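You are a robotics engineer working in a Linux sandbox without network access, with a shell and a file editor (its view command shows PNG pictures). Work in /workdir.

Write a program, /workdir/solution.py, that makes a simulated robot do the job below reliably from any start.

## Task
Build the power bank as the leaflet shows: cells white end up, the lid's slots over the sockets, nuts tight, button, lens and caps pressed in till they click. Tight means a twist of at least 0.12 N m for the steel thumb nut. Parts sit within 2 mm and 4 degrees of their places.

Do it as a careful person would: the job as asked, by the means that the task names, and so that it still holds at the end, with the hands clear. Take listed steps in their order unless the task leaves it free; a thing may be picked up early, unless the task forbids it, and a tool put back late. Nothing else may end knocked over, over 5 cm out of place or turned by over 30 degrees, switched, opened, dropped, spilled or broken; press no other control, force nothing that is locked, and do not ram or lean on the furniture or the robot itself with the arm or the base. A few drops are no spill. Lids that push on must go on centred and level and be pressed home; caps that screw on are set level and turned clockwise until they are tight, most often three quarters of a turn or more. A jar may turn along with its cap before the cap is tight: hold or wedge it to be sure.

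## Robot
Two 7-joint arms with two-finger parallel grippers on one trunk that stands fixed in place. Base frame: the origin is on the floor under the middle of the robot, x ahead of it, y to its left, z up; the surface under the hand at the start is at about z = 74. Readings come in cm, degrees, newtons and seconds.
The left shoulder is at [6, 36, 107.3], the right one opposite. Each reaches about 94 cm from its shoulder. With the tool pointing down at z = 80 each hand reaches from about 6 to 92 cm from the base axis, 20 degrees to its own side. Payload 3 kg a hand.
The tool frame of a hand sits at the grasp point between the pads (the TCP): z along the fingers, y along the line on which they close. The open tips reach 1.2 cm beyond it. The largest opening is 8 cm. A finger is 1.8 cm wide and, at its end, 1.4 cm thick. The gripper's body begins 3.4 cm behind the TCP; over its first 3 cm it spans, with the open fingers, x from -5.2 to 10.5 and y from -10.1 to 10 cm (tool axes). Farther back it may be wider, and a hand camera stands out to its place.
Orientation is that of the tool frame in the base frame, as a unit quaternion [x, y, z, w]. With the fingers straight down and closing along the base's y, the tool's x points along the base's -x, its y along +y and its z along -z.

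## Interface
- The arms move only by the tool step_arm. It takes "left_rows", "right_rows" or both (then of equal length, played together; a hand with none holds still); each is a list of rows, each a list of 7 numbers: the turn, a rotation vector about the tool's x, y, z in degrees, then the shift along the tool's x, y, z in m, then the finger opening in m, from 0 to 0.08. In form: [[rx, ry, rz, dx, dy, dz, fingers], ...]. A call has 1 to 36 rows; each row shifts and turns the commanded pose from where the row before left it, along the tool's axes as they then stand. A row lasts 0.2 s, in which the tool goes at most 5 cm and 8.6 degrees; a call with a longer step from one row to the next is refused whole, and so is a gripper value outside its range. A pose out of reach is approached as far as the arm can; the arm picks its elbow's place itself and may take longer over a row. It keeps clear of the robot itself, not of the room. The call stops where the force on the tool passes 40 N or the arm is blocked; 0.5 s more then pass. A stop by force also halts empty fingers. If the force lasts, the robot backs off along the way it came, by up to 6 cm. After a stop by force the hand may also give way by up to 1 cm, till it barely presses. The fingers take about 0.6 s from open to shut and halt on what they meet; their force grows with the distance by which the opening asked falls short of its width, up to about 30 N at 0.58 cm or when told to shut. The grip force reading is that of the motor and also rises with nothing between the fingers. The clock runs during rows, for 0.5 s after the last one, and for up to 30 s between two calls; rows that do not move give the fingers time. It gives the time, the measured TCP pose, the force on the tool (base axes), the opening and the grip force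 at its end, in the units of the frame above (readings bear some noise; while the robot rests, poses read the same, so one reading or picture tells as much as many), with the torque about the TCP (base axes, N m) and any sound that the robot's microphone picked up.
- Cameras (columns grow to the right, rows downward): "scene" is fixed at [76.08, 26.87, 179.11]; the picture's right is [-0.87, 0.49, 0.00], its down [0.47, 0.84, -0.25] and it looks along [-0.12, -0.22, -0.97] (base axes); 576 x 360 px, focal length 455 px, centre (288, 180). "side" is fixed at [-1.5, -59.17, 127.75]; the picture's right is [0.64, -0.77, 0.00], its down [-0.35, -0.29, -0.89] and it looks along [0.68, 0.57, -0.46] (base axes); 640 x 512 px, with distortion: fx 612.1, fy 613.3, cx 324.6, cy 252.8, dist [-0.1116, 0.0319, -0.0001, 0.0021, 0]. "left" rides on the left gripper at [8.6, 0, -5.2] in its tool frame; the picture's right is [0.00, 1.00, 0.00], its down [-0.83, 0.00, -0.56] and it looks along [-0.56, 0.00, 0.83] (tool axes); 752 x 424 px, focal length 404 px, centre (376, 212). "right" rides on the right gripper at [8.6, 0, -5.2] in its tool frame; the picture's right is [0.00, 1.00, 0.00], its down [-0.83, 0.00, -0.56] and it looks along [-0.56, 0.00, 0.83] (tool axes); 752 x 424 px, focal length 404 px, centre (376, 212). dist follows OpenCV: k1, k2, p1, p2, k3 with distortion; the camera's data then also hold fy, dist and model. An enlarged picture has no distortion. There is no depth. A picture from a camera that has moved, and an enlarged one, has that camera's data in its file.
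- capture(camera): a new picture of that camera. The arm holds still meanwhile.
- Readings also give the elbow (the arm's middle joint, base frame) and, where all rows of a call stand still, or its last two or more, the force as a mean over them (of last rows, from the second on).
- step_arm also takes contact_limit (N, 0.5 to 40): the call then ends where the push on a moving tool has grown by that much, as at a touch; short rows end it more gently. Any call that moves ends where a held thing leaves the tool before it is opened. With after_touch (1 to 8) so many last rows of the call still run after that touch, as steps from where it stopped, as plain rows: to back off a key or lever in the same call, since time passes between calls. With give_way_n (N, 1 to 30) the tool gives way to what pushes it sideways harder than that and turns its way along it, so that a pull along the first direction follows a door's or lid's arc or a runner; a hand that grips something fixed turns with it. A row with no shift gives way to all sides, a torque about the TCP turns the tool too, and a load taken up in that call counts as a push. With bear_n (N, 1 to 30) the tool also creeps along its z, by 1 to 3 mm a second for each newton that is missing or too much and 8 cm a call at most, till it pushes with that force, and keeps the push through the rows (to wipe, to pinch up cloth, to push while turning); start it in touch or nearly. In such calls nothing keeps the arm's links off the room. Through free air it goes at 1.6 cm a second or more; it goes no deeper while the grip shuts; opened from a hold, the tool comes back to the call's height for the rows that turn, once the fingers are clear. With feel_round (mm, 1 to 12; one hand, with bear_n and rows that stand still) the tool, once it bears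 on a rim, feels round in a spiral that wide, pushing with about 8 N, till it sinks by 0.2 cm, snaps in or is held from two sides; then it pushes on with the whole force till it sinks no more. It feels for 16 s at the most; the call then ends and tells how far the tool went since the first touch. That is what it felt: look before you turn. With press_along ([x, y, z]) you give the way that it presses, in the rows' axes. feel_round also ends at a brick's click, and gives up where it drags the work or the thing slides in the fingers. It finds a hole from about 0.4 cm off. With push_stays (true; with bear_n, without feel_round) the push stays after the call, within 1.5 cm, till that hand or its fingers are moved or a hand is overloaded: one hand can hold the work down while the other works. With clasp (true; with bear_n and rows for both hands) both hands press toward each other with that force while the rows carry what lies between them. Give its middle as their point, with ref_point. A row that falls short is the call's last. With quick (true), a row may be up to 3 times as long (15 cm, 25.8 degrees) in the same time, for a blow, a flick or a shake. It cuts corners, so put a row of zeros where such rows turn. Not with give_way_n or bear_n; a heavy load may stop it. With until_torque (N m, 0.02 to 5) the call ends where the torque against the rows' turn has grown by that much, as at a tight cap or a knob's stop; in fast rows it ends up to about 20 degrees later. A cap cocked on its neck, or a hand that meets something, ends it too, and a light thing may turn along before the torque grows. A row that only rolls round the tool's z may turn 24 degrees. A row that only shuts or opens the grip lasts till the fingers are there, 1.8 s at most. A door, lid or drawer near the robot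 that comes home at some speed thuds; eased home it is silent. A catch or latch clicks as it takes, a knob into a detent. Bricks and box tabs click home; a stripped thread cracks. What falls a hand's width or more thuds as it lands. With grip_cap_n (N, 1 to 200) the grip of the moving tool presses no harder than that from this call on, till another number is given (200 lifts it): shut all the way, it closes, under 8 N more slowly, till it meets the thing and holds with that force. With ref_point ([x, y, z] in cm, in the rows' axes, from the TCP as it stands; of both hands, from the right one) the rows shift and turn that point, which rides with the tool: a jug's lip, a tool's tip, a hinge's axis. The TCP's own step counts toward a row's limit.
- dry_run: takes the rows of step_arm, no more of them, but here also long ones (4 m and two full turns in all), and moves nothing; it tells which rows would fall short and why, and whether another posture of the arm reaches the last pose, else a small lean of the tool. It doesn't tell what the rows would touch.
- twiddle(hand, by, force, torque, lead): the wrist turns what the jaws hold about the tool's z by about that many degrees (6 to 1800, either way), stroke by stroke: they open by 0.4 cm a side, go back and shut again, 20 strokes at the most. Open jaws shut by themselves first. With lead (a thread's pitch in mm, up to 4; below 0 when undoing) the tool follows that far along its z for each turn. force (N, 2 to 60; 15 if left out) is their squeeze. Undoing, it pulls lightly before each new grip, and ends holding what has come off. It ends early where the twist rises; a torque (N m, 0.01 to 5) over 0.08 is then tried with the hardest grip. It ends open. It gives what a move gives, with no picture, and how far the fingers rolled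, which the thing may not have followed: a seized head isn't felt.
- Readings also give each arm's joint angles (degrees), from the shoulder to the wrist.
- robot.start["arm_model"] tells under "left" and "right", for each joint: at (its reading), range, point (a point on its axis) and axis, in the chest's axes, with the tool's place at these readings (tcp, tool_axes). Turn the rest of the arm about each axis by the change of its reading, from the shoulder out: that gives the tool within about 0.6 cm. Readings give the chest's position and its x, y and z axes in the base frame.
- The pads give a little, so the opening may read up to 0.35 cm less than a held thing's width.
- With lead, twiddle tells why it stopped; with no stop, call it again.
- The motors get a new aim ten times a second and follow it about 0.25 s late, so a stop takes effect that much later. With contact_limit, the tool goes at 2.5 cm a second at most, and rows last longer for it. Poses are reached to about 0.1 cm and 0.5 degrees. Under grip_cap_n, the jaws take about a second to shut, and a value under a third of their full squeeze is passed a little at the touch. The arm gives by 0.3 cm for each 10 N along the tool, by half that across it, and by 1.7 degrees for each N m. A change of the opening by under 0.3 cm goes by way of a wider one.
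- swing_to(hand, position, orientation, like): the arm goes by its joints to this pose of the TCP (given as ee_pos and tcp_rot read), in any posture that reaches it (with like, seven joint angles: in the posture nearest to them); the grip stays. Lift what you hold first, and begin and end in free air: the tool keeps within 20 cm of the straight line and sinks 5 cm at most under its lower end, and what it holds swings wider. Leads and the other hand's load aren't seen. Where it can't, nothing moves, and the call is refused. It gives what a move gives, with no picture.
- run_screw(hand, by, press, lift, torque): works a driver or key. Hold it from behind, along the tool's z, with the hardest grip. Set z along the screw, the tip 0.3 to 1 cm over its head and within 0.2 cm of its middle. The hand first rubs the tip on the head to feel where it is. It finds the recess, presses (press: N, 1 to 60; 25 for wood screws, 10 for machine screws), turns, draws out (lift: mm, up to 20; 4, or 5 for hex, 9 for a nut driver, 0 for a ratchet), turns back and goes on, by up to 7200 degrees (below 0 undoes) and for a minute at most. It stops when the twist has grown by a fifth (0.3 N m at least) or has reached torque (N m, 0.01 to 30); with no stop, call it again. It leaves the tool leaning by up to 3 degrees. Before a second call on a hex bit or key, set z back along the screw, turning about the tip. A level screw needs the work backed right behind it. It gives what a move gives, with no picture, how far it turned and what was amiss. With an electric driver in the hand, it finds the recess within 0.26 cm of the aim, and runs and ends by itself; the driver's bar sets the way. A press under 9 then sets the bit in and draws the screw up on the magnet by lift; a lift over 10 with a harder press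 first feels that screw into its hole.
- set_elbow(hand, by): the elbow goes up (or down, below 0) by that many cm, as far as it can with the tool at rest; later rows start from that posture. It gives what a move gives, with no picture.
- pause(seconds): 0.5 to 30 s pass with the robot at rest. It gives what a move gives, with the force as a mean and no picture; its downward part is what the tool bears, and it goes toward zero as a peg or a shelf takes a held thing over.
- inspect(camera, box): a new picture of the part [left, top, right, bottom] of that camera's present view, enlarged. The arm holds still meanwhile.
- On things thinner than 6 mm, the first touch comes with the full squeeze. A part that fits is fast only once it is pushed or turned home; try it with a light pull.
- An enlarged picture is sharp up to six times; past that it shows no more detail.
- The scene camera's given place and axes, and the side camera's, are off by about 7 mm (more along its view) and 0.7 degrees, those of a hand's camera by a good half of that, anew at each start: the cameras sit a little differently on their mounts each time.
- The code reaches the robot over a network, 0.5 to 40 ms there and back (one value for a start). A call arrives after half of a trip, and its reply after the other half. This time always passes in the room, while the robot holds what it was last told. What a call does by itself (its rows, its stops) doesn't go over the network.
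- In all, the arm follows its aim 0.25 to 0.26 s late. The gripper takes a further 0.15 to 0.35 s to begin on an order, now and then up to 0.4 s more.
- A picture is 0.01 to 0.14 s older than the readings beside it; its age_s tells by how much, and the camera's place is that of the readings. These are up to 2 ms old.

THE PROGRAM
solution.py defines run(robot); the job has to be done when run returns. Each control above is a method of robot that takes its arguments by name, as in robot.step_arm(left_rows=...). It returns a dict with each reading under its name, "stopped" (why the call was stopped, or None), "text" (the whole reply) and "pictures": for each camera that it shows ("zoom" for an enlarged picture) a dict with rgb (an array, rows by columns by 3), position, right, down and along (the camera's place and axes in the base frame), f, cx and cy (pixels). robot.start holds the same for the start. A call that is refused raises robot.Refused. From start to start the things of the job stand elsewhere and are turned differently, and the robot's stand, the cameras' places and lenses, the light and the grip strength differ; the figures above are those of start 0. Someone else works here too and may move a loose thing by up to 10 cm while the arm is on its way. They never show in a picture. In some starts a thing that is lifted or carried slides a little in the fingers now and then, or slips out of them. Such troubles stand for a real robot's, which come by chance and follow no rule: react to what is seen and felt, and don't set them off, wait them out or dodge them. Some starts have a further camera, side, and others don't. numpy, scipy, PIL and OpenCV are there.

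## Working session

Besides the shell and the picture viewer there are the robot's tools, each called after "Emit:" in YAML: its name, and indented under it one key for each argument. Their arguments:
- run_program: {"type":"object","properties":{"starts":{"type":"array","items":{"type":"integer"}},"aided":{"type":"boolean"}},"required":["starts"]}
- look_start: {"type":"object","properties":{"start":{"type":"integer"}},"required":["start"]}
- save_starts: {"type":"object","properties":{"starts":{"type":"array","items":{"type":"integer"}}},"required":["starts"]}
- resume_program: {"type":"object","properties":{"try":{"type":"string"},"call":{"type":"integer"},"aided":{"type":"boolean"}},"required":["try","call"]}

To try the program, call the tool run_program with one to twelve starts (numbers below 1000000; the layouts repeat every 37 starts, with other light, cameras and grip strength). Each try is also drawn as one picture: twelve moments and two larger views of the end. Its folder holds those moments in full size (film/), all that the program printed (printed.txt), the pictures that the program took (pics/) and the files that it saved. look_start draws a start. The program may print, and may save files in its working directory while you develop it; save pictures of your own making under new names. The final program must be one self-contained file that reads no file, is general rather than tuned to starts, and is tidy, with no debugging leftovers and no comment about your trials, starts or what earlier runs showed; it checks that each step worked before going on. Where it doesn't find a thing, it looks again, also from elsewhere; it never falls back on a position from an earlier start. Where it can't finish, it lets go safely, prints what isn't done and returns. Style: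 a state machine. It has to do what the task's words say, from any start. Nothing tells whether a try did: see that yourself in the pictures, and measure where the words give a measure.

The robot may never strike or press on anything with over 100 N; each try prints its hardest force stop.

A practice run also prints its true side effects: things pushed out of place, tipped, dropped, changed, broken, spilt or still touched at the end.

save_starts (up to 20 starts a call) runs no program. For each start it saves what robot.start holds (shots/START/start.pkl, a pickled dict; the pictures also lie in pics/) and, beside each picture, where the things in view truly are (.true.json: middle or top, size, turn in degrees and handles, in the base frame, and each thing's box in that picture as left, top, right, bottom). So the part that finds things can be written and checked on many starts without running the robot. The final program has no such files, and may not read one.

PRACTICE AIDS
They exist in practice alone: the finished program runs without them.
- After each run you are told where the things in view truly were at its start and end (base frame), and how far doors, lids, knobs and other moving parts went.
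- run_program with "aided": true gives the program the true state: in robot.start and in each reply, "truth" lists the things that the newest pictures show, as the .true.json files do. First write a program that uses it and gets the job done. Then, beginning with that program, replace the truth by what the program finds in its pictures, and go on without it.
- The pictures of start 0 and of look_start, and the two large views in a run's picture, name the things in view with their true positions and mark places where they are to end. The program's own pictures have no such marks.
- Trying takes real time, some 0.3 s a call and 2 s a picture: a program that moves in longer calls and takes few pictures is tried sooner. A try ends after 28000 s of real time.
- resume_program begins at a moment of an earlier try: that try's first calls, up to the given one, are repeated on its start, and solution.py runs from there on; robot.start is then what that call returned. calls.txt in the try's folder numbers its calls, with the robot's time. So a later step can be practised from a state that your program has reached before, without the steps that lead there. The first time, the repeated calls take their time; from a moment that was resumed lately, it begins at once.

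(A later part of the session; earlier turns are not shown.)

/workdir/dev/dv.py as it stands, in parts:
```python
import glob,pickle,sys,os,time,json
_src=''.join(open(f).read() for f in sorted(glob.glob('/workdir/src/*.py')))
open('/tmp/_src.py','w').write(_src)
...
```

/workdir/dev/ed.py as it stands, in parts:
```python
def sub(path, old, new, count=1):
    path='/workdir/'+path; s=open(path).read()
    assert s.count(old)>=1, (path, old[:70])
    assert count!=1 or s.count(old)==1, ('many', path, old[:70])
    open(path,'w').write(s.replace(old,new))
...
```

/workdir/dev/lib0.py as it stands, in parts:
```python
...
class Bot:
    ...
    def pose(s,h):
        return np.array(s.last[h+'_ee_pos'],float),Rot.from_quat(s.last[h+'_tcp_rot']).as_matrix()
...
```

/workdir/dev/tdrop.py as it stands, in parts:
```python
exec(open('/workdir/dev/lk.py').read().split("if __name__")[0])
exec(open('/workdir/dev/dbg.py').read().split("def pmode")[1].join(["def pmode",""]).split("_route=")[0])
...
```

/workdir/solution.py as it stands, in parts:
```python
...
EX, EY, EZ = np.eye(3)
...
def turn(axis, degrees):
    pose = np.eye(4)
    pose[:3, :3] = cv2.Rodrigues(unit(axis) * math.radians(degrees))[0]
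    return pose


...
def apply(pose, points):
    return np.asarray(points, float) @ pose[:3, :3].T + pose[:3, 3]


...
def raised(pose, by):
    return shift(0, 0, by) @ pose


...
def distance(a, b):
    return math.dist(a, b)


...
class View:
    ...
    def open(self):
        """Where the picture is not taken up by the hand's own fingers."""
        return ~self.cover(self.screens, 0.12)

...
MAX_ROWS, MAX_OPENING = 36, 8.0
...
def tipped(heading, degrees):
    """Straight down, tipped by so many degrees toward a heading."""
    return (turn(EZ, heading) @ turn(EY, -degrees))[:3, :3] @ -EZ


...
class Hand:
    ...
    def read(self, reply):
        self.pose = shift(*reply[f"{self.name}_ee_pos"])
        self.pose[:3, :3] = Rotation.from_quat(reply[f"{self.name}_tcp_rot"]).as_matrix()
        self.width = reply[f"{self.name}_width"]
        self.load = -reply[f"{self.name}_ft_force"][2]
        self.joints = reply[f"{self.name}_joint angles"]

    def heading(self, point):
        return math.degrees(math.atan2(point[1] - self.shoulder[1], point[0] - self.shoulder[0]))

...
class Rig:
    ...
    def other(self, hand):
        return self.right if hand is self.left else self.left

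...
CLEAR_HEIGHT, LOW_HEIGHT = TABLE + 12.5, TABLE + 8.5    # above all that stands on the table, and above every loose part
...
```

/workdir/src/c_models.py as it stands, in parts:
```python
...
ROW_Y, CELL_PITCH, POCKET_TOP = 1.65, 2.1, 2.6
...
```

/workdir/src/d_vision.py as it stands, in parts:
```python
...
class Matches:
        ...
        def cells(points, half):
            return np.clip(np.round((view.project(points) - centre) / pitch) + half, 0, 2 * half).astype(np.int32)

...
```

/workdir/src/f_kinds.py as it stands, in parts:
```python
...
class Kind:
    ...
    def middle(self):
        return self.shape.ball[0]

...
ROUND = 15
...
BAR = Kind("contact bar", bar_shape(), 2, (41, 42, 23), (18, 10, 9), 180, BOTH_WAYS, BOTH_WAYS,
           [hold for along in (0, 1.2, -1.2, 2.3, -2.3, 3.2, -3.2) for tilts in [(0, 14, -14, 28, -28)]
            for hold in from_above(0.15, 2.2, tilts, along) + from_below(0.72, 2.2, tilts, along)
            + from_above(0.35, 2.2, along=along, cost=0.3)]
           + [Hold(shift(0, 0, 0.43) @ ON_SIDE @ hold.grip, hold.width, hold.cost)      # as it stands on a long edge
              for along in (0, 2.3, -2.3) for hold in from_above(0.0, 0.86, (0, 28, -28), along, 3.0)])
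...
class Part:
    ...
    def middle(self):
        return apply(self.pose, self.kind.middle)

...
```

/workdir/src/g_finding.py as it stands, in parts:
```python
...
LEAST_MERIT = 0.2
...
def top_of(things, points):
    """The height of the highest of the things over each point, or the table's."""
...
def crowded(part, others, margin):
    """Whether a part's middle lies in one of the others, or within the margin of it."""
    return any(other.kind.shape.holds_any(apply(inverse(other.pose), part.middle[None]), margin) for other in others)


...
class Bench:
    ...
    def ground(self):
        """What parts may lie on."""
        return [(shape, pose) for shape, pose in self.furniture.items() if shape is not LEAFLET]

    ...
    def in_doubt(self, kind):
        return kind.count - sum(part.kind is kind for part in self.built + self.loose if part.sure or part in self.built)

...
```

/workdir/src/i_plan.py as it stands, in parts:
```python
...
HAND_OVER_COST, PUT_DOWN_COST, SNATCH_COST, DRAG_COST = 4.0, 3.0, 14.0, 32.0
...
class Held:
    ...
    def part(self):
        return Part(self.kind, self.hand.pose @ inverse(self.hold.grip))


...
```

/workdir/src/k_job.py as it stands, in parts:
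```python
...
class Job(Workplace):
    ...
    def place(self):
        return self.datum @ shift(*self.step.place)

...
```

```bash
cd /workdir && cat src/a_geometry.py src/e_robot.py src/h_room.py; sed -n '400,$p' src/i_plan.py
```

```text
import heapq
import itertools
import math
import re
from collections import Counter
from contextlib import suppress
from dataclasses import dataclass, replace
from functools import cache, cached_property, lru_cache, partial

import cv2
import numpy as np
from scipy.optimize import least_squares
from scipy.spatial import ConvexHull
from scipy.spatial.transform import Rotation

cv2.setNumThreads(1)

# ----------------------------------------------------------------------------------------------
# Geometry. Lengths are in cm, angles in degrees, poses are 4 x 4 matrices.
# ----------------------------------------------------------------------------------------------

EX, EY, EZ = np.eye(3)


def unit(v):
    return np.asarray(v, float) / max(math.hypot(*v), 1e-12)


def shift(x=0.0, y=0.0, z=0.0):
    pose = np.eye(4)
    pose[:3, 3] = x, y, z
    return pose


def turn(axis, degrees):
    pose = np.eye(4)
    pose[:3, :3] = cv2.Rodrigues(unit(axis) * math.radians(degrees))[0]
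    return pose


def twist(six):
    """The pose made of a shift (three numbers) and a rotation vector (three more)."""
    pose = shift(*six[:3])
    pose[:3, :3] = cv2.Rodrigues(np.radians(np.asarray(six[3:], float)))[0]
    return pose


def untwist(pose):
    return np.r_[pose[:3, 3], Rotation.from_matrix(pose[:3, :3]).as_rotvec(degrees=True)]


def inverse(pose):
    out = np.eye(4)
    out[:3, :3] = pose[:3, :3].T
    out[:3, 3] = -pose[:3, :3].T @ pose[:3, 3]
    return out


def apply(pose, points):
    return np.asarray(points, float) @ pose[:3, :3].T + pose[:3, 3]


def frame(origin, z, x):
    """The pose at origin whose z axis is z and whose x axis is as near to x as can be."""
    z = unit(z)
    x = unit(np.asarray(x, float) - z * np.dot(x, z))
    pose = shift(*origin)
    pose[:3, :3] = np.array([x, np.cross(z, x), z]).T
    return pose


def placed(pose, origin):
    out = pose.copy()
    out[:3, 3] = origin
    return out


def raised(pose, by):
    return shift(0, 0, by) @ pose


def at_least(pose, height):
    return raised(pose, max(0.0, height - pose[2, 3]))


def flat(x, y, z, yaw):
    return shift(x, y, z) @ turn(EZ, yaw)


def yaw_of(pose):
    return math.degrees(math.atan2(pose[1, 0], pose[0, 0]))


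def angle_between(a, b):
    return math.degrees(math.acos(max(-1.0, min(unit(a) @ unit(b), 1.0))))


def turn_between(a, b):
    return float(np.linalg.norm(untwist(inverse(a) @ b)[3:]))


def wrap(degrees, period=360.0):
    return (degrees + period / 2) % period - period / 2


def distance(a, b):
    return math.dist(a, b)
# ----------------------------------------------------------------------------------------------
# The robot's hands
# ----------------------------------------------------------------------------------------------

DOWN = frame((0, 0, 0), -EZ, -EX)
MAX_ROWS, MAX_OPENING = 36, 8.0
MIN_STRETCH, MAX_STRETCH, MAX_ROLL = 24.0, 71.2, 150.0
UPPER_ARM, FOREARM = 32.66, 39.28


def leaning(direction):
    """The least turn that takes straight down to this direction."""
    return turn(np.cross(-EZ, direction), angle_between(-EZ, direction))


def pointing(origin, direction=-EZ, yaw=0.0):
    """The tool pose with the fingers along direction. At yaw 0 the camera is on the robot's side."""
    return placed(leaning(direction) @ turn(EZ, yaw) @ DOWN, origin)


def tipped(heading, degrees):
    """Straight down, tipped by so many degrees toward a heading."""
    return (turn(EZ, heading) @ turn(EY, -degrees))[:3, :3] @ -EZ


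def tool_yaw(pose):
    return yaw_of(inverse(leaning(pose[:3, 2])) @ pose @ inverse(DOWN))


def row_between(a, b, opening):
    step = untwist(inverse(a) @ b)
    return [*map(float, step[3:]), *map(float, step[:3] / 100), float(np.clip(opening, 0, MAX_OPENING)) / 100]


class Hand:
    def __init__(self, rig, name):
        self.rig, self.name = rig, name
        self.side = 1 if name == "left" else -1
        self.shoulder = np.array([6.0, 36.0 * self.side, 107.3])
        self.read(rig.robot.start)
        picture = rig.robot.start["pictures"][name]
        self.mount = twist([8.645, 0, -5.24, -26.82, -26.82, 87.1])     # the camera's design place, until calibrated
        self.lens = {key: picture[key] for key in ("f", "cx", "cy")}
        self.picture_size = np.array(picture["rgb"].shape[1::-1])
        self.aim, self.opening = self.pose, min(self.width, MAX_OPENING)
        self.barred = []        # poses that the arm has turned out not to reach

    def read(self, reply):
        self.pose = shift(*reply[f"{self.name}_ee_pos"])
        self.pose[:3, :3] = Rotation.from_quat(reply[f"{self.name}_tcp_rot"]).as_matrix()
        self.width = reply[f"{self.name}_width"]
        self.load = -reply[f"{self.name}_ft_force"][2]
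        self.joints = reply[f"{self.name}_joint angles"]

    def heading(self, point):
        return math.degrees(math.atan2(point[1] - self.shoulder[1], point[0] - self.shoulder[0]))

    def roll(self, pose):
        """How far the wrist is rolled from the middle of its range at this pose."""
        return wrap(tool_yaw(pose) - self.heading(pose[:3, 3]) + 45 * self.side)

    def wrist(self, pose):
        """The middle of the wrist joint at this pose."""
        flange = pose[:3, 3] - 20.8 * pose[:3, 2]
        inward = self.shoulder - flange
        return flange + 8.8 * unit(inward - (inward @ pose[:3, 2]) * pose[:3, 2])

    def stretch(self, pose):
        return distance(self.wrist(pose), self.shoulder)

    def reaches(self, pose):
        return (MIN_STRETCH < self.stretch(pose) < MAX_STRETCH and abs(self.roll(pose)) < MAX_ROLL
                and not any(distance(pose[:2, 3], other[:2, 3]) < 2.5 and turn_between(pose, other) < 22 for other in self.barred))

    def posture(self, pose):
        """About the joint angles that put the tool at this pose with the elbow upright."""
        def corner(a, b, opposite):
            return math.degrees(math.acos(np.clip((a * a + b * b - opposite * opposite) / (2 * a * b), -1, 1)))

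        wrist, span = self.wrist(pose), self.stretch(pose)
        heading = self.heading(wrist)
        shoulder = angle_between(wrist - self.shoulder, EZ) - corner(UPPER_ARM, span, FOREARM) - 14.6
        elbow = 206.8 - corner(UPPER_ARM, FOREARM, span)
        lean = 90 - angle_between(pose[:3, 2], turn(EZ, heading)[:3, 0])
        return [-self.side * heading, shoulder, 0.0, elbow, 0.0, 180 - shoulder - elbow - lean, self.side * self.roll(pose) - 45]

    def past_tangle(self, poses):
        """The first pose of a way past where the upper arm is upright, for rows wind the shoulder up there; or None."""
        upright = [k for k, pose in enumerate(poses) if self.posture(pose)[1] < 8]
        if abs(self.joints[2]) > 65 or (upright and distance(poses[0][:2, 3], poses[-1][:2, 3]) > 6):
            return poses[min(max(upright, default=0) + 1, len(poses) - 1)]
        return None

    def swing(self, goal):
        """Goes to the goal by the joints, into a plain posture, if it can. Returns why it was stopped, or None."""
        try:
            reply = self.rig.call("swing_to", hand=self.name, position=goal[:3, 3].tolist(), like=self.posture(goal),
                                  orientation=Rotation.from_matrix(goal[:3, :3]).as_quat().tolist())
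        except self.rig.robot.Refused:
            return None
        self.aim = self.pose if reply["stopped"] else goal
        return reply["stopped"]

    def line(self, start, goal, pace=4.8, degrees=8.0):
        """Poses along a straight way, with the wrist rolling inside its range."""
        yaws = [self.roll(p) + self.heading(p[:3, 3]) - 45 * self.side for p in (start, goal)]
        if abs(wrap(yaws[1] - yaws[0])) < 15:
            yaws[1] = yaws[0] + wrap(yaws[1] - yaws[0])
        leans = [untwist(leaning(p[:3, 2]))[3:] for p in (start, goal)]
        swing = abs(yaws[1] - yaws[0]) + distance(*leans)
        count = max(1, math.ceil(distance(start[:3, 3], goal[:3, 3]) / pace - 1e-6), math.ceil(swing / degrees))
        return [placed(twist([0, 0, 0, *(leans[0] + t * (leans[1] - leans[0]))])
                       @ turn(EZ, yaws[0] + t * (yaws[1] - yaws[0])) @ DOWN,
                       start[:3, 3] + t * (goal[:3, 3] - start[:3, 3])) for t in np.arange(1, count + 1) / count]

    def way(self, *goals, **pace):
        poses = [self.aim]
        for goal in goals:
            poses += self.line(poses[-1], goal, **pace)
        return poses[1:]

    def move(self, *goals, opening=None, rest=1, pace=4.8, **options):
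        """Goes through the goals and rests some rows. Returns why it was stopped, or None."""
        if opening is not None:
            self.opening = opening
        poses = self.way(*goals, pace=pace)
        return self.rig.play({self: poses + [poses[-1] if poses else self.aim] * rest}, **options)

    def settle(self, goal, point=(0, 0, 0), within=0.05, **options):
        """Goes to the goal, and corrects the aim till a point of the tool is where it should be."""
        stopped = self.move(goal, rest=2, **options)
        for share in (0.85, 0.5, 0.4, 0.4):
            miss = apply(self.pose, point) - apply(goal, point)
            if stopped or np.abs(miss).max() < within or np.abs(miss).max() > 1:
                break
            self.aim = shift(*(share * miss)) @ self.aim
            stopped = self.move(goal, **options)
        return stopped

    def bear(self, force, *goals, **options):
        """Goes through the goals, or stands, while it presses straight down."""
        return self.move(*goals, bear_n=force, press_along=(-self.aim[2, :3]).tolist(), **options)

    def grip(self, force):
        self.move(opening=0, grip_cap_n=force)

    def twiddle(self, degrees, torque):
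        """Turns a nut down its thread. Returns whether the twist rose to the torque."""
        reply = self.rig.call("twiddle", hand=self.name, by=degrees, force=30, torque=torque, lead=THREAD_PITCH)
        self.aim, self.opening = self.pose, self.width
        return "rose to the torque" in reply["text"]

    def can_go(self, *goals):
        poses = [self.aim, *self.way(*goals, pace=25, degrees=30)]
        rows = [row_between(a, b, self.opening) for a, b in zip(poses, poses[1:])]
        return "every row is in reach" in self.rig.robot.dry_run(**{f"{self.name}_rows": rows})["text"]

    def seeing(self, target, away, direction=-EZ, yaw=0.0):
        """The tool pose from which the camera looks at the target from so far away."""
        camera = pointing((0, 0, 0), direction, yaw) @ self.mount
        return pointing(np.asarray(target) - away * camera[:3, 2] - camera[:3, 3], direction, yaw)

    def picture(self, box=None):
        if box is None:
            picture = self.rig.robot.capture(camera=self.name)["pictures"][self.name]
        else:
            picture = self.rig.robot.inspect(camera=self.name, box=[int(b) for b in box])["pictures"]["zoom"]
        return View(picture, self.pose, self.mount, [(finger_solids(self.width), self.pose)])

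    def zoom(self, points, margin_cm=0.0):
        """A picture enlarged so that it just holds the points."""
        seen = apply(inverse(self.pose @ self.mount), np.atleast_2d(points))
        pixels = [self.lens["cx"], self.lens["cy"]] + self.lens["f"] * seen[:, :2] / np.maximum(seen[:, 2:], 1)
        half = np.ptp(pixels, axis=0) / 2 + margin_cm * self.lens["f"] / max(seen[:, 2].mean(), 1)
        half = np.clip((half / self.picture_size).max(), 1 / 12, 1 / 2) * self.picture_size
        middle = np.clip((pixels.min(0) + pixels.max(0)) / 2, half, self.picture_size - half)
        return self.picture(np.r_[middle - half, middle + half])


class Rig:
    def __init__(self, robot):
        self.robot = robot
        self.clicks = self.drops = 0        # how often something was heard to snap in, and felt to leave the fingers
        self.left, self.right = self.hands = [Hand(self, "left"), Hand(self, "right")]

    def other(self, hand):
        return self.right if hand is self.left else self.left

    def call(self, control, **arguments):
        reply = getattr(self.robot, control)(**arguments)
        for hand in self.hands:
            hand.read(reply)
        self.clicks += bool(re.search("heard:.*(snap|click)", reply["text"]))
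        self.drops += "left the tool" in reply["text"]
        return reply

    def play(self, ways, **options):
        """Plays a list of poses for one hand or for both. Returns why it was stopped, or None."""
        count = max(map(len, ways.values()))
        for first in range(0, count, MAX_ROWS):
            rows = {}
            for hand, way in ways.items():
                poses = [hand.aim] + (way + way[-1:] * (count - len(way)))[first:first + MAX_ROWS]
                rows[f"{hand.name}_rows"] = [row_between(a, b, hand.opening) for a, b in zip(poses, poses[1:])]
                hand.aim = poses[-1]
            stopped = self.call("step_arm", **rows, **options)["stopped"]
            if not stopped and "bear_n" not in options and any(distance(h.aim[:3, 3], h.pose[:3, 3]) > 2 for h in ways):
                stopped = "the arm fell short"
            if stopped or "bear_n" in options:
                for hand in ways:
                    kept_turn = "row's line" in str(stopped) and turn_between(hand.aim, hand.pose) < 0.8
                    hand.aim = placed(hand.aim, hand.pose[:3, 3]) if kept_turn else hand.pose
            if stopped:
                return stopped
        return None


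# ----------------------------------------------------------------------------------------------
# Room for the hands. Nothing on the table overhangs, so a map of heights tells where a hand fits,
# and a hand that fits can come and go straight from above.
# ----------------------------------------------------------------------------------------------

CLEAR_HEIGHT, LOW_HEIGHT = TABLE + 12.5, TABLE + 8.5    # above all that stands on the table, and above every loose part


class Relief:
    def __init__(self, things, centre, radius, pitch):
        self.pitch, self.count = pitch, round(2 * radius / pitch)
        self.corner = np.asarray(centre[:2], float) - radius
        heights = np.zeros((self.count, self.count), np.float32)
        for shape, pose in things:
            if distance(apply(pose, shape.ball[0])[:2], centre[:2]) < 1.5 * radius + shape.ball[1]:
                for solid, corners in zip(shape.solids, shape.corners):
                    self.add(heights, solid, apply(pose, corners), pose)
        self.widened = {0: heights}

    def add(self, heights, solid, corners, pose):
        outline = cv2.convexHull(np.round((corners[:, :2] - self.corner) / self.pitch * 16).astype(np.int32))
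        low = np.clip(outline.min((0, 1)) // 16 - 1, 0, self.count)
        high = np.clip(outline.max((0, 1)) // 16 + 2, 0, self.count)
        if (high > low).all():
            mask = cv2.fillConvexPoly(np.zeros((high - low)[::-1], np.uint8), outline - np.int32(16 * low), 1, shift=4)
            rows, columns = np.nonzero(mask) + low[::-1, None]
            normals = solid[0] @ pose[:3, :3].T
            up = normals[:, 2] > 0.05
            places = np.c_[columns, rows] * self.pitch + self.corner
            tops = ((solid[1] + normals @ pose[:3, 3])[up] - places @ normals[up, :2].T) / normals[up, 2]
            heights[rows, columns] = np.maximum(heights[rows, columns], np.minimum(tops.min(1), corners[:, 2].max()) - TABLE)

    def intrusion(self, points, margin):
        """How far the points would have to rise to be clear of all that is within the margin of them."""
        cells = round(margin / self.pitch)
        if cells not in self.widened:
            self.widened[cells] = cv2.dilate(self.widened[0],
                                             cv2.getStructuringElement(cv2.MORPH_ELLIPSE, (2 * cells + 1,) * 2))
        index = np.clip((points[..., :2] - self.corner) / self.pitch + 0.5, 0, self.count - 1).astype(int)
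        return (self.widened[cells][index[..., 1], index[..., 0]] + TABLE - points[..., 2]).max(-1)

    def shortfall(self, points, floor):
        """How far the points would have to rise to be well clear of it all, and above the floor."""
        return max(2 + self.intrusion(points, 2), floor - points[:, 2].min())


def table_relief(things):
    return Relief(things, (60, 0), 85, 0.25)


def gripper_shape():
    """The gripper's body, the box on its back, the camera on its bracket, and the wrist with its lead and handle."""
    shape = Shape().block(0, 0, -7.3, -3.4, 4.2, 20.4).block(0, 0, -10.3, -7.3, 6.2, 20.4).block(-3.7, 0, -9, -4.4, 3.2, 3.8)
    shape.block(9.1, 0, -8.5, -4.7, 3.4, 4.6).block(5.2, 0, -10, -7.2, 4.4, 2)
    return shape.barrel(0, 0, -25, -10.3, 4.8).block(0, -7.6, -12.8, -7, 1.4, 6.2).block(0, 6, -14.8, -10.6, 7.2, 6.4)


GRIPPER = gripper_shape()
GRIPPER_POINTS = np.vstack([GRIPPER.skin[np.unique(np.round(GRIPPER.skin / 0.9), axis=0, return_index=True)[1]],
                            GRIPPER.skin[GRIPPER.skin[:, 2] > -4.8]])
WRIST_BALL = 7.0 * np.array([unit(p) for p in itertools.product((-1, 0, 1), (-1, 0, 1), (-1, -0.4, 0)) if any(p)])


@cache
def finger_points(width, opening):
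    """Points on the room that the fingers, which widen from their tips, sweep between two openings (tool's frame)."""
    square = [(a, b) for a in np.linspace(-1, 1, 7) for b in np.linspace(0, 1, 8)]
    rim = [(a, b) for a, b in square if abs(a) == 1 or b in (0, 1)]
    points = np.array([(a * (FINGER_HALF_WIDTH + 0.045 * up),
                        width / 2 + b * ((opening - width) / 2 + min(FINGER_THICKNESS + 0.31 * up, 2.65)), FINGER_TIP - up)
                       for up in np.arange(0, 4.7, 0.33) for a, b in (rim if up else square)])
    return np.vstack([points, points * [1, -1, 1]])


@cache
def finger_room(width, opening):
    left, right = np.split(finger_points(width, opening), 2)
    return Shape().hull(left).hull(right)


def grippers_clash(link, a, b):
    """Whether two grippers would touch. `link` is b's pose in a's frame; a and b are their (width, opening)."""
    for pose, own, other in ((link, a, b), (inverse(link), b, a)):
        fingers = np.vstack([apply(pose @ shift(0, 0, -back), finger_points(*other)) for back in (0, 1.5)])
        body = apply(pose, GRIPPER_POINTS)
        if (finger_room(*own).holds_any(fingers, 0.05) or GRIPPER.holds_any(np.vstack([fingers, body]), 0.8)
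                or finger_room(*own).holds_any(body, 0.8)):
            return True
    return False


def body_points(hand, pose):
    """Points on a hand's gripper and wrist at this pose."""
    return np.vstack([apply(pose, GRIPPER_POINTS), hand.wrist(pose) + WRIST_BALL])


    on_bank = [part for part in bench.loose if BANK_ROOM.holds_any(apply(inverse(datum), part.skin), 0)]
    rescues = (route_for([part]) for part in itertools.chain(on_bank, filter(doomed, bench.loose)))
    return next(filter(None, rescues), None) or route_for([part for part in bench.loose if part.kind is steps[0].kind])
```

```bash
cd /workdir && python3 - <<'E'
import ast,re,glob,collections
src=open('solution.py').read(); t=ast.parse(src)
names=collections.Counter()
for n in ast.walk(t):
    if isinstance(n,ast.Name) and isinstance(n.ctx,ast.Load): names[n.id]+=1
    if isinstance(n,ast.Attribute) and isinstance(n.ctx,ast.Load): names[n.attr]+=1
defs=[]
for n in ast.walk(t):
    if isinstance(n,(ast.FunctionDef,ast.ClassDef)): defs.append(n.name)
    if isinstance(n,(ast.Import,ast.ImportFrom)): defs+=[a.asname or a.name for a in n.names]
    if isinstance(n,ast.Name) and isinstance(n.ctx,ast.Store): defs.append(n.id)
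    if isinstance(n,ast.Attribute) and isinstance(n.ctx,ast.Store): defs.append(n.attr)
print(sorted({d for d in defs if not names[d]}))
for f in sorted(glob.glob('src/*.py')):
    s=open(f).read(); print(f,repr(s[:12]),repr(s[-8:]))
for i,l in enumerate(src.split('\n')):
    if len(l)>132: print(i+1,len(l),l.strip()[:100])
E
cat dev/mk; grep -n "#" solution.py | grep -v "# ---" | cut -c1-30 | wc -l
```

```text
['POCKET_TOP', '_']
src/a_geometry.py 'import heapq' 't(a, b)\n'
src/b_shapes.py '\n\n# --------' 'shown\n\n\n'
src/c_models.py '# ----------' '0.26)\n\n\n'
src/d_vision.py '# ----------' 'mount\n\n\n'
src/e_robot.py '# ----------' ' None\n\n\n'
src/f_kinds.py '# ----------' 'ean()\n\n\n'
src/g_finding.py '# ----------' 'eens)\n\n\n'
src/h_room.py '# ----------' 'ALL])\n\n\n'
src/i_plan.py '# ----------' 'kind])\n\n'
src/j_looking.py '# ----------' 'ot None\n'
src/k_job.py '# ----------' ').run()\n'
678 135 outline = cv2.fillConvexPoly(np.zeros((2 * own + 1,) * 2, np.float32), cv2.convexHull(cells(apply(po
1088 135 return [turn(EZ, heading) @ turn(EY, pitch) @ turn(EZ, spin) @ first for pitch in np.arange(0, 181 i
1127 139 for hold in holds((0.018 * tilt, wall, 6.2 + 0.007 * abs(tilt)), 0.2, tilt, spin, 1.5 + abs(tilt) / 
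1394 137 if part.score <= LEAST_MERIT or part.middle[2] < top_of(self.ground(), part.middle[None])[0] or crow
1467 154 if len(tried) < self.in_doubt(kind) + 5 + 5 * kind.small and all(distance(point[:2], other) > min(0.
1725 135 if name == "pick" and self.kind is SLEEVE and hold.width < 1 and abs(pose[2, 2]) < 0.9:     # a fing
1799 139 moves.append(Move("hand_over", HAND_OVER_COST + hold.cost + cost + rise / 20, taker, raised(pose @ g
1800 134 other[1], Part(self.kind, raised(pose, rise)), Held(taker, self.kind, hold), hold=hold))
1823 135 extra = SNATCH_COST + 3 * abs(share) + 0.04 * skew * (self.kind.symmetry > ROUND) + 0.3 * max(width 
1853 145 found.append((strain + 0.3 * math.hypot(*lever) + 2 * abs(lever @ part.pose[:3, 1]) * (self.kind is 
1867 133 free = itertools.takewhile(lambda t: site.fine.intrusion(skin + start + t * way, 0) < stuck, np.aran
1889 137 ways = [(0.15 * (np.linalg.norm(first) + np.linalg.norm(second)) + first.any(), first if first.any()
2112 136 pose = at_least(hand.seeing(part.middle, 24 + 0.2 * lean, tipped(hand.heading(part.middle), lean), y
2158 143 score, pose = max(((all_round_support(views, shape, pose, screens) - doubt, pose) for doubt, pose in
2381 134 self.travel(helper, helper.seeing(self.held.part.middle, 21, tipped(90 * hand.side, 42), 90 * hand.s
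#!/bin/bash
cd /workdir; cat src/*.py dev/xl.py "$@" > solution.py; python3 -m py_compile solution.py && wc -l solution.py
89
```

```bash
cd /workdir && cat src/b_shapes.py | head -40; cat src/c_models.py | head -50; grep -o "#.*" src/b_shapes.py src/c_models.py src/d_vision.py | grep -v -- "-----" | cut -d: -f2-
```

```text
# ----------------------------------------------------------------------------------------------
# Shapes: the edges that show in a picture, and convex solids that hide what lies behind them
# ----------------------------------------------------------------------------------------------

class Shape:
    def __init__(self, spacing=0.25, outline_only=False):
        self.spacing = spacing
        self.outline_only = outline_only    # for a dark thing with soft edges
        self.points = np.zeros((0, 3))
        self.tangents = np.zeros((0, 3))
        self.solids = []        # (normals, offsets): inside is normals @ p <= offsets
        self.barrels = []       # (x, y, z0, z1, r0, r1): their outline depends on the view
        self.corners = []       # the corner points of each solid
        self.skin = np.zeros((0, 3))

    def line(self, a, b):
        a, b = np.array(a, float), np.array(b, float)
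        n = max(2, round(distance(a, b) / self.spacing))
        self.points = np.vstack([self.points, a + np.outer((np.arange(n) + 0.5) / n, b - a)])
        self.tangents = np.vstack([self.tangents, np.tile(unit(b - a), (n, 1))])
        return self

    def circle(self, x, y, z, r):
        n = max(14, round(2 * math.pi * r / self.spacing))
        a = 2 * math.pi * (np.arange(n) + 0.5) / n
        self.points = np.vstack([self.points, np.c_[x + r * np.cos(a), y + r * np.sin(a), np.full(n, z)]])
        self.tangents = np.vstack([self.tangents, np.c_[-np.sin(a), np.cos(a), np.zeros(n)]])
        return self

    def rectangle(self, x, y, z, length, width, corner=0.0):
        a, b = length / 2, width / 2
        for s in (-1, 1):
            self.line((x - a + corner, y + s * b, z), (x + a - corner, y + s * b, z))
            self.line((x + s * a, y - b + corner, z), (x + s * a, y + b - corner, z))
        return self

    def block(self, x, y, z0, z1, length, width):
        """A box that hides things but has no edges to look for."""
# ----------------------------------------------------------------------------------------------
# The kit's dimensions. A part's frame has x along its length and z up, as it sits in the power bank.
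# The base's frame stands on the table, with x to the robot's right and y away from it.
# ----------------------------------------------------------------------------------------------

TABLE = 74.0
STUD_X, STUD_TOP, THREAD_PITCH = 3.8, 10.27, 0.8      # the pitch in mm
ROW_Y, CELL_PITCH, POCKET_TOP = 1.65, 2.1, 2.6
RACK_HOLES = [(x, y) for x in (-6.6, -2.2, 2.2, 6.6) for y in (-2.4, 2.4)]
TRAY_HOLES = [-1.5, 3.0, 7.2, 11.2]                   # for the button, the lens and the two caps
FINGER_HALF_WIDTH, FINGER_THICKNESS, FINGER_TIP = 0.87, 1.43, 1.2


def base_shape():
    shape = Shape(0.27).box(0, 0, 0, 0.51, 12.38, 8.78, foot=False).block(0, 0, 0.5, 0.9, 9.6, 6.0)
    for s in (-1, 1):
        shape.box(s * 7.28, 0, 0, 0.23, 2.18, 2.355, foot=False).barrel(s * 7.405, 0, 0.23, 0.52, 0.458, rims=(0, 1))
        shape.box(s * 5.324, 0, 0.51, 0.985, 0.922, 3.965, foot=False)
        shape.box(0, s * 3.53, 0.51, 0.985, 5.97, 0.922, foot=False)
        shape.barrel(s * STUD_X, 0, 1.0, 10.04, 0.248, rims=(0, 0))
        shape.barrel(s * STUD_X, 0, 10.04, STUD_TOP, 0.248, 0.103, rims=(0, 1))
        shape.rectangle(0, s * 1.646, 2.592, 8.452, 2.177).rectangle(0, s * 1.646, 1.076, 8.197, 0.716)
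        for k in (-1, 1):
            shape.block(0, s * 1.646 + k * 1.04, 0.9, 2.592, 8.452, 0.1)
        for k in range(-2, 3):
            shape.block(k * 2.088, s * 1.646, 0.9, 2.592, 0.1, 2.177)
    return shape


def tray_shape():
    shape = Shape(0.6).box(0, 0, 0, 1.38, 27, 23, foot=False)
    shape.circle(TRAY_HOLES[0], -8.5, 1.38, 0.39).circle(TRAY_HOLES[1], -8.5, 1.38, 0.55)
    return shape.rectangle(TRAY_HOLES[2], -8.5, 1.38, 1.33, 0.58).rectangle(TRAY_HOLES[3], -8.5, 1.38, 1.33, 0.58)


def rack_shape():
    shape = Shape(0.45).box(0, 0, 0, 2.0, 18, 9.6, foot=False)
    for x, y in RACK_HOLES:
        shape.circle(x, y, 2.0, 0.95)
    return shape


def leaflet_shape():
    """The leaflet's leaning board with its printed frames; the origin is the middle of its foot."""
    shape = Shape(0.8).box(0, 14.85, -0.3, 0, 42, 29.7, foot=False)
    for y in (0.85, 9.6, 18.25):
        shape.line((-20.15, y, 0), (20.15, y, 0))
    for k in range(6):
        shape.line(((k - 2.5) * 8.07, 9.6 if k in (2, 4) else 0.85, 0), ((k - 2.5) * 8.07, 26.8, 0))
    return shape.moved(shift(0, 0, 0.25) @ turn(EX, 60)).block(0, 9.7, 0, 0.2, 42, 19.4)
# Shapes: the edges that show in a picture, and convex solids that hide what lies behind them
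# for a dark thing with soft edges
# (normals, offsets): inside is normals @ p <= offsets
# (x, y, z0, z1, r0, r1): their outline depends on the view
# the corner points of each solid
# The kit's dimensions. A part's frame has x along its length and z up, as it sits in the power bank.
# The base's frame stands on the table, with x to the robot's right and y away from it.
# the pitch in mm
# for the button, the lens and the two caps
# Pictures, and the fitting of shapes to their edges
# a change of colour (Lab) below this is grain
# how far a reading of the tool's pose may be off
# (shape, pose) of what stands in the way, such as the fingers
# pixels from each picture edge to the shape's edge
# how the misses change with a twist of the shape's pose
# and with a twist of the camera's
```

```bash
cd /workdir && grep -n "POCKET_TOP" src/*.py dev/*.py | cut -c1-120; python3 - <<'E'
import glob
for f in sorted(glob.glob('src/*.py')):
    for i,l in enumerate(open(f).read().split('\n')):
        if len(l)>132: print(f[4:7],i+1,l)
E
```

```text
src/c_models.py:8:ROW_Y, CELL_PITCH, POCKET_TOP = 1.65, 2.1, 2.6
d_v 279             outline = cv2.fillConvexPoly(np.zeros((2 * own + 1,) * 2, np.float32), cv2.convexHull(cells(apply(pose, corners), own)), 1)
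f_k 141         return [turn(EZ, heading) @ turn(EY, pitch) @ turn(EZ, spin) @ first for pitch in np.arange(0, 181 if self.small else 91, step)
f_k 180                  for hold in holds((0.018 * tilt, wall, 6.2 + 0.007 * abs(tilt)), 0.2, tilt, spin, 1.5 + abs(tilt) / 25)], reversible=True)
g_f 211             if part.score <= LEAST_MERIT or part.middle[2] < top_of(self.ground(), part.middle[None])[0] or crowded(part, self.built, 0):
g_f 284                 if len(tried) < self.in_doubt(kind) + 5 + 5 * kind.small and all(distance(point[:2], other) > min(0.6 * kind.size, 3) for other in tried):
i_p 137         if name == "pick" and self.kind is SLEEVE and hold.width < 1 and abs(pose[2, 2]) < 0.9:     # a finger goes into the lying tube
i_p 211                             moves.append(Move("hand_over", HAND_OVER_COST + hold.cost + cost + rise / 20, taker, raised(pose @ grip, rise),
i_p 212                                               other[1], Part(self.kind, raised(pose, rise)), Held(taker, self.kind, hold), hold=hold))
i_p 235             extra = SNATCH_COST + 3 * abs(share) + 0.04 * skew * (self.kind.symmetry > ROUND) + 0.3 * max(width - self.kind.breadth, 0)
i_p 265                     found.append((strain + 0.3 * math.hypot(*lever) + 2 * abs(lever @ part.pose[:3, 1]) * (self.kind is BAR), hand, pose, lever))
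i_p 279                 free = itertools.takewhile(lambda t: site.fine.intrusion(skin + start + t * way, 0) < stuck, np.arange(0.5, 20, 0.5))
i_p 301         ways = [(0.15 * (np.linalg.norm(first) + np.linalg.norm(second)) + first.any(), first if first.any() else second, first + second)
j_l 121             pose = at_least(hand.seeing(part.middle, 24 + 0.2 * lean, tipped(hand.heading(part.middle), lean), yaw), CLEAR_HEIGHT + 1.5)
j_l 167             score, pose = max(((all_round_support(views, shape, pose, screens) - doubt, pose) for doubt, pose in fits), key=lambda fit: fit[0])
k_j 202         self.travel(helper, helper.seeing(self.held.part.middle, 21, tipped(90 * hand.side, 42), 90 * hand.side), opening=MAX_OPENING)
```

```bash
cd /workdir && cp solution.py /tmp/before.py && python3 - <<'E'
import sys,glob,ast; sys.path.insert(0,'/workdir/dev')
from ed import *
sub('src/c_models.py','ROW_Y, CELL_PITCH, POCKET_TOP = 1.65, 2.1, 2.6','ROW_Y, CELL_PITCH = 1.65, 2.1')
sub('src/d_vision.py','np.float32), cv2.convexHull(cells(apply(pose, corners), own)), 1)','np.float32),\n                                         cv2.convexHull(cells(apply(pose, corners), own)), 1)')
sub('src/f_kinds.py','@ turn(EZ, spin) @ first for pitch in','@ turn(EZ, spin) @ first\n                for pitch in')
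sub('src/f_kinds.py','1.5 + abs(tilt) / 25)], reversible=True)','1.5 + abs(tilt) / 25)],\n              reversible=True)')
sub('src/g_finding.py','if part.score <= LEAST_MERIT or part.middle[2] < top_of(self.ground(), part.middle[None])[0] or crowded(part, self.built, 0):','if (part.score <= LEAST_MERIT or part.middle[2] < top_of(self.ground(), part.middle[None])[0]\n                    or crowded(part, self.built, 0)):')
sub('src/g_finding.py','if len(tried) < self.in_doubt(kind) + 5 + 5 * kind.small and all(distance(point[:2], other) > min(0.6 * kind.size, 3) for other in tried):','if (len(tried) < self.in_doubt(kind) + 5 + 5 * kind.small\n                        and all(distance(point[:2], other) > min(0.6 * kind.size, 3) for other in tried)):')
sub('src/i_plan.py','abs(pose[2, 2]) < 0.9:     # a finger goes into the lying tube','abs(pose[2, 2]) < 0.9:     # a finger enters the tube')
sub('src/i_plan.py','''cost + rise / 20, taker, raised(pose @ grip, rise),
                                              other[1], Part(self.kind, raised(pose, rise)), Held(taker, self.kind, hold), hold=hold))''','''cost + rise / 20, taker,
                                              raised(pose @ grip, rise), other[1], Part(self.kind, raised(pose, rise)),
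                                              Held(taker, self.kind, hold), hold=hold))''')
sub('src/i_plan.py','extra = SNATCH_COST + 3 * abs(share) + 0.04 * skew * (self.kind.symmetry > ROUND) + 0.3 * max(width - self.kind.breadth, 0)','extra = (SNATCH_COST + 3 * abs(share) + 0.04 * skew * (self.kind.symmetry > ROUND)\n                     + 0.3 * max(width - self.kind.breadth, 0))')
sub('src/i_plan.py','* (self.kind is BAR), hand, pose, lever))','* (self.kind is BAR),\n                                  hand, pose, lever))')
sub('src/i_plan.py','< stuck, np.arange(0.5, 20, 0.5))','< stuck,\n                                           np.arange(0.5, 20, 0.5))')
sub('src/i_plan.py','+ first.any(), first if first.any() else second, first + second)','+ first.any(),\n                 first if first.any() else second, first + second)')
sub('src/j_looking.py','tipped(hand.heading(part.middle), lean), yaw), CLEAR_HEIGHT + 1.5)','tipped(hand.heading(part.middle), lean), yaw),\n                            CLEAR_HEIGHT + 1.5)')
sub('src/j_looking.py','for doubt, pose in fits), key=lambda fit: fit[0])','for doubt, pose in fits),\n                              key=lambda fit: fit[0])')
sub('src/k_job.py','90 * hand.side), opening=MAX_OPENING)','90 * hand.side),\n                    opening=MAX_OPENING)')
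files=sorted(glob.glob('src/*.py'))
for f in files:
    s=open(f).read().strip('\n')+('\n' if f==files[-1] else '\n\n\n')
    if f==files[0]: s='''"""Builds the power bank of the leaflet with two arms.

The hands' cameras are calibrated on the base, and the parts are found by fitting their shapes to the pictures. For each
step of the leaflet a search gives the cheapest run of moves (pick, hand over, put down, drag, carry) that gets a part to
its place. The state machine in Job makes these moves, checks each by sight and touch, and looks anew after a setback.
"""

'''+s
    open(f,'w').write(s)
E
cat src/*.py > solution.py; python3 - <<'E'
import ast,difflib
a,b=(ast.unparse(ast.parse(open(f).read())).split('\n') for f in('/tmp/before.py','/workdir/solution.py'))
print('\n'.join(l[:110] for l in difflib.unified_diff(a,b,lineterm='',n=0)))
E
cp src/*.py backup/c0425/; cp solution.py backup/c0425/solution.clean; md5sum solution.py; free -m | head -2; df -h /workdir | tail -1
```

```text
--- 
+++ 
@@ -0,0 +1,6 @@
+"""Builds the power bank of the leaflet with two arms.
+
+The hands' cameras are calibrated on the base, and the parts are found by fitting their shapes to the picture
+step of the leaflet a search gives the cheapest run of moves (pick, hand over, put down, drag, carry) that ge
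+its place. The state machine in Job makes these moves, checks each by sight and touch, and looks anew after a
+"""
@@ -233 +239 @@
-ROW_Y, CELL_PITCH, POCKET_TOP = (1.65, 2.1, 2.6)
+ROW_Y, CELL_PITCH = (1.65, 2.1)
70c36f30395e14309ba81144012023e2  solution.py
               total        used        free      shared  buff/cache   available
Mem:            3987         442        3102          13         714        3544
/dev/vda        252G   15G   67G  19% /
```

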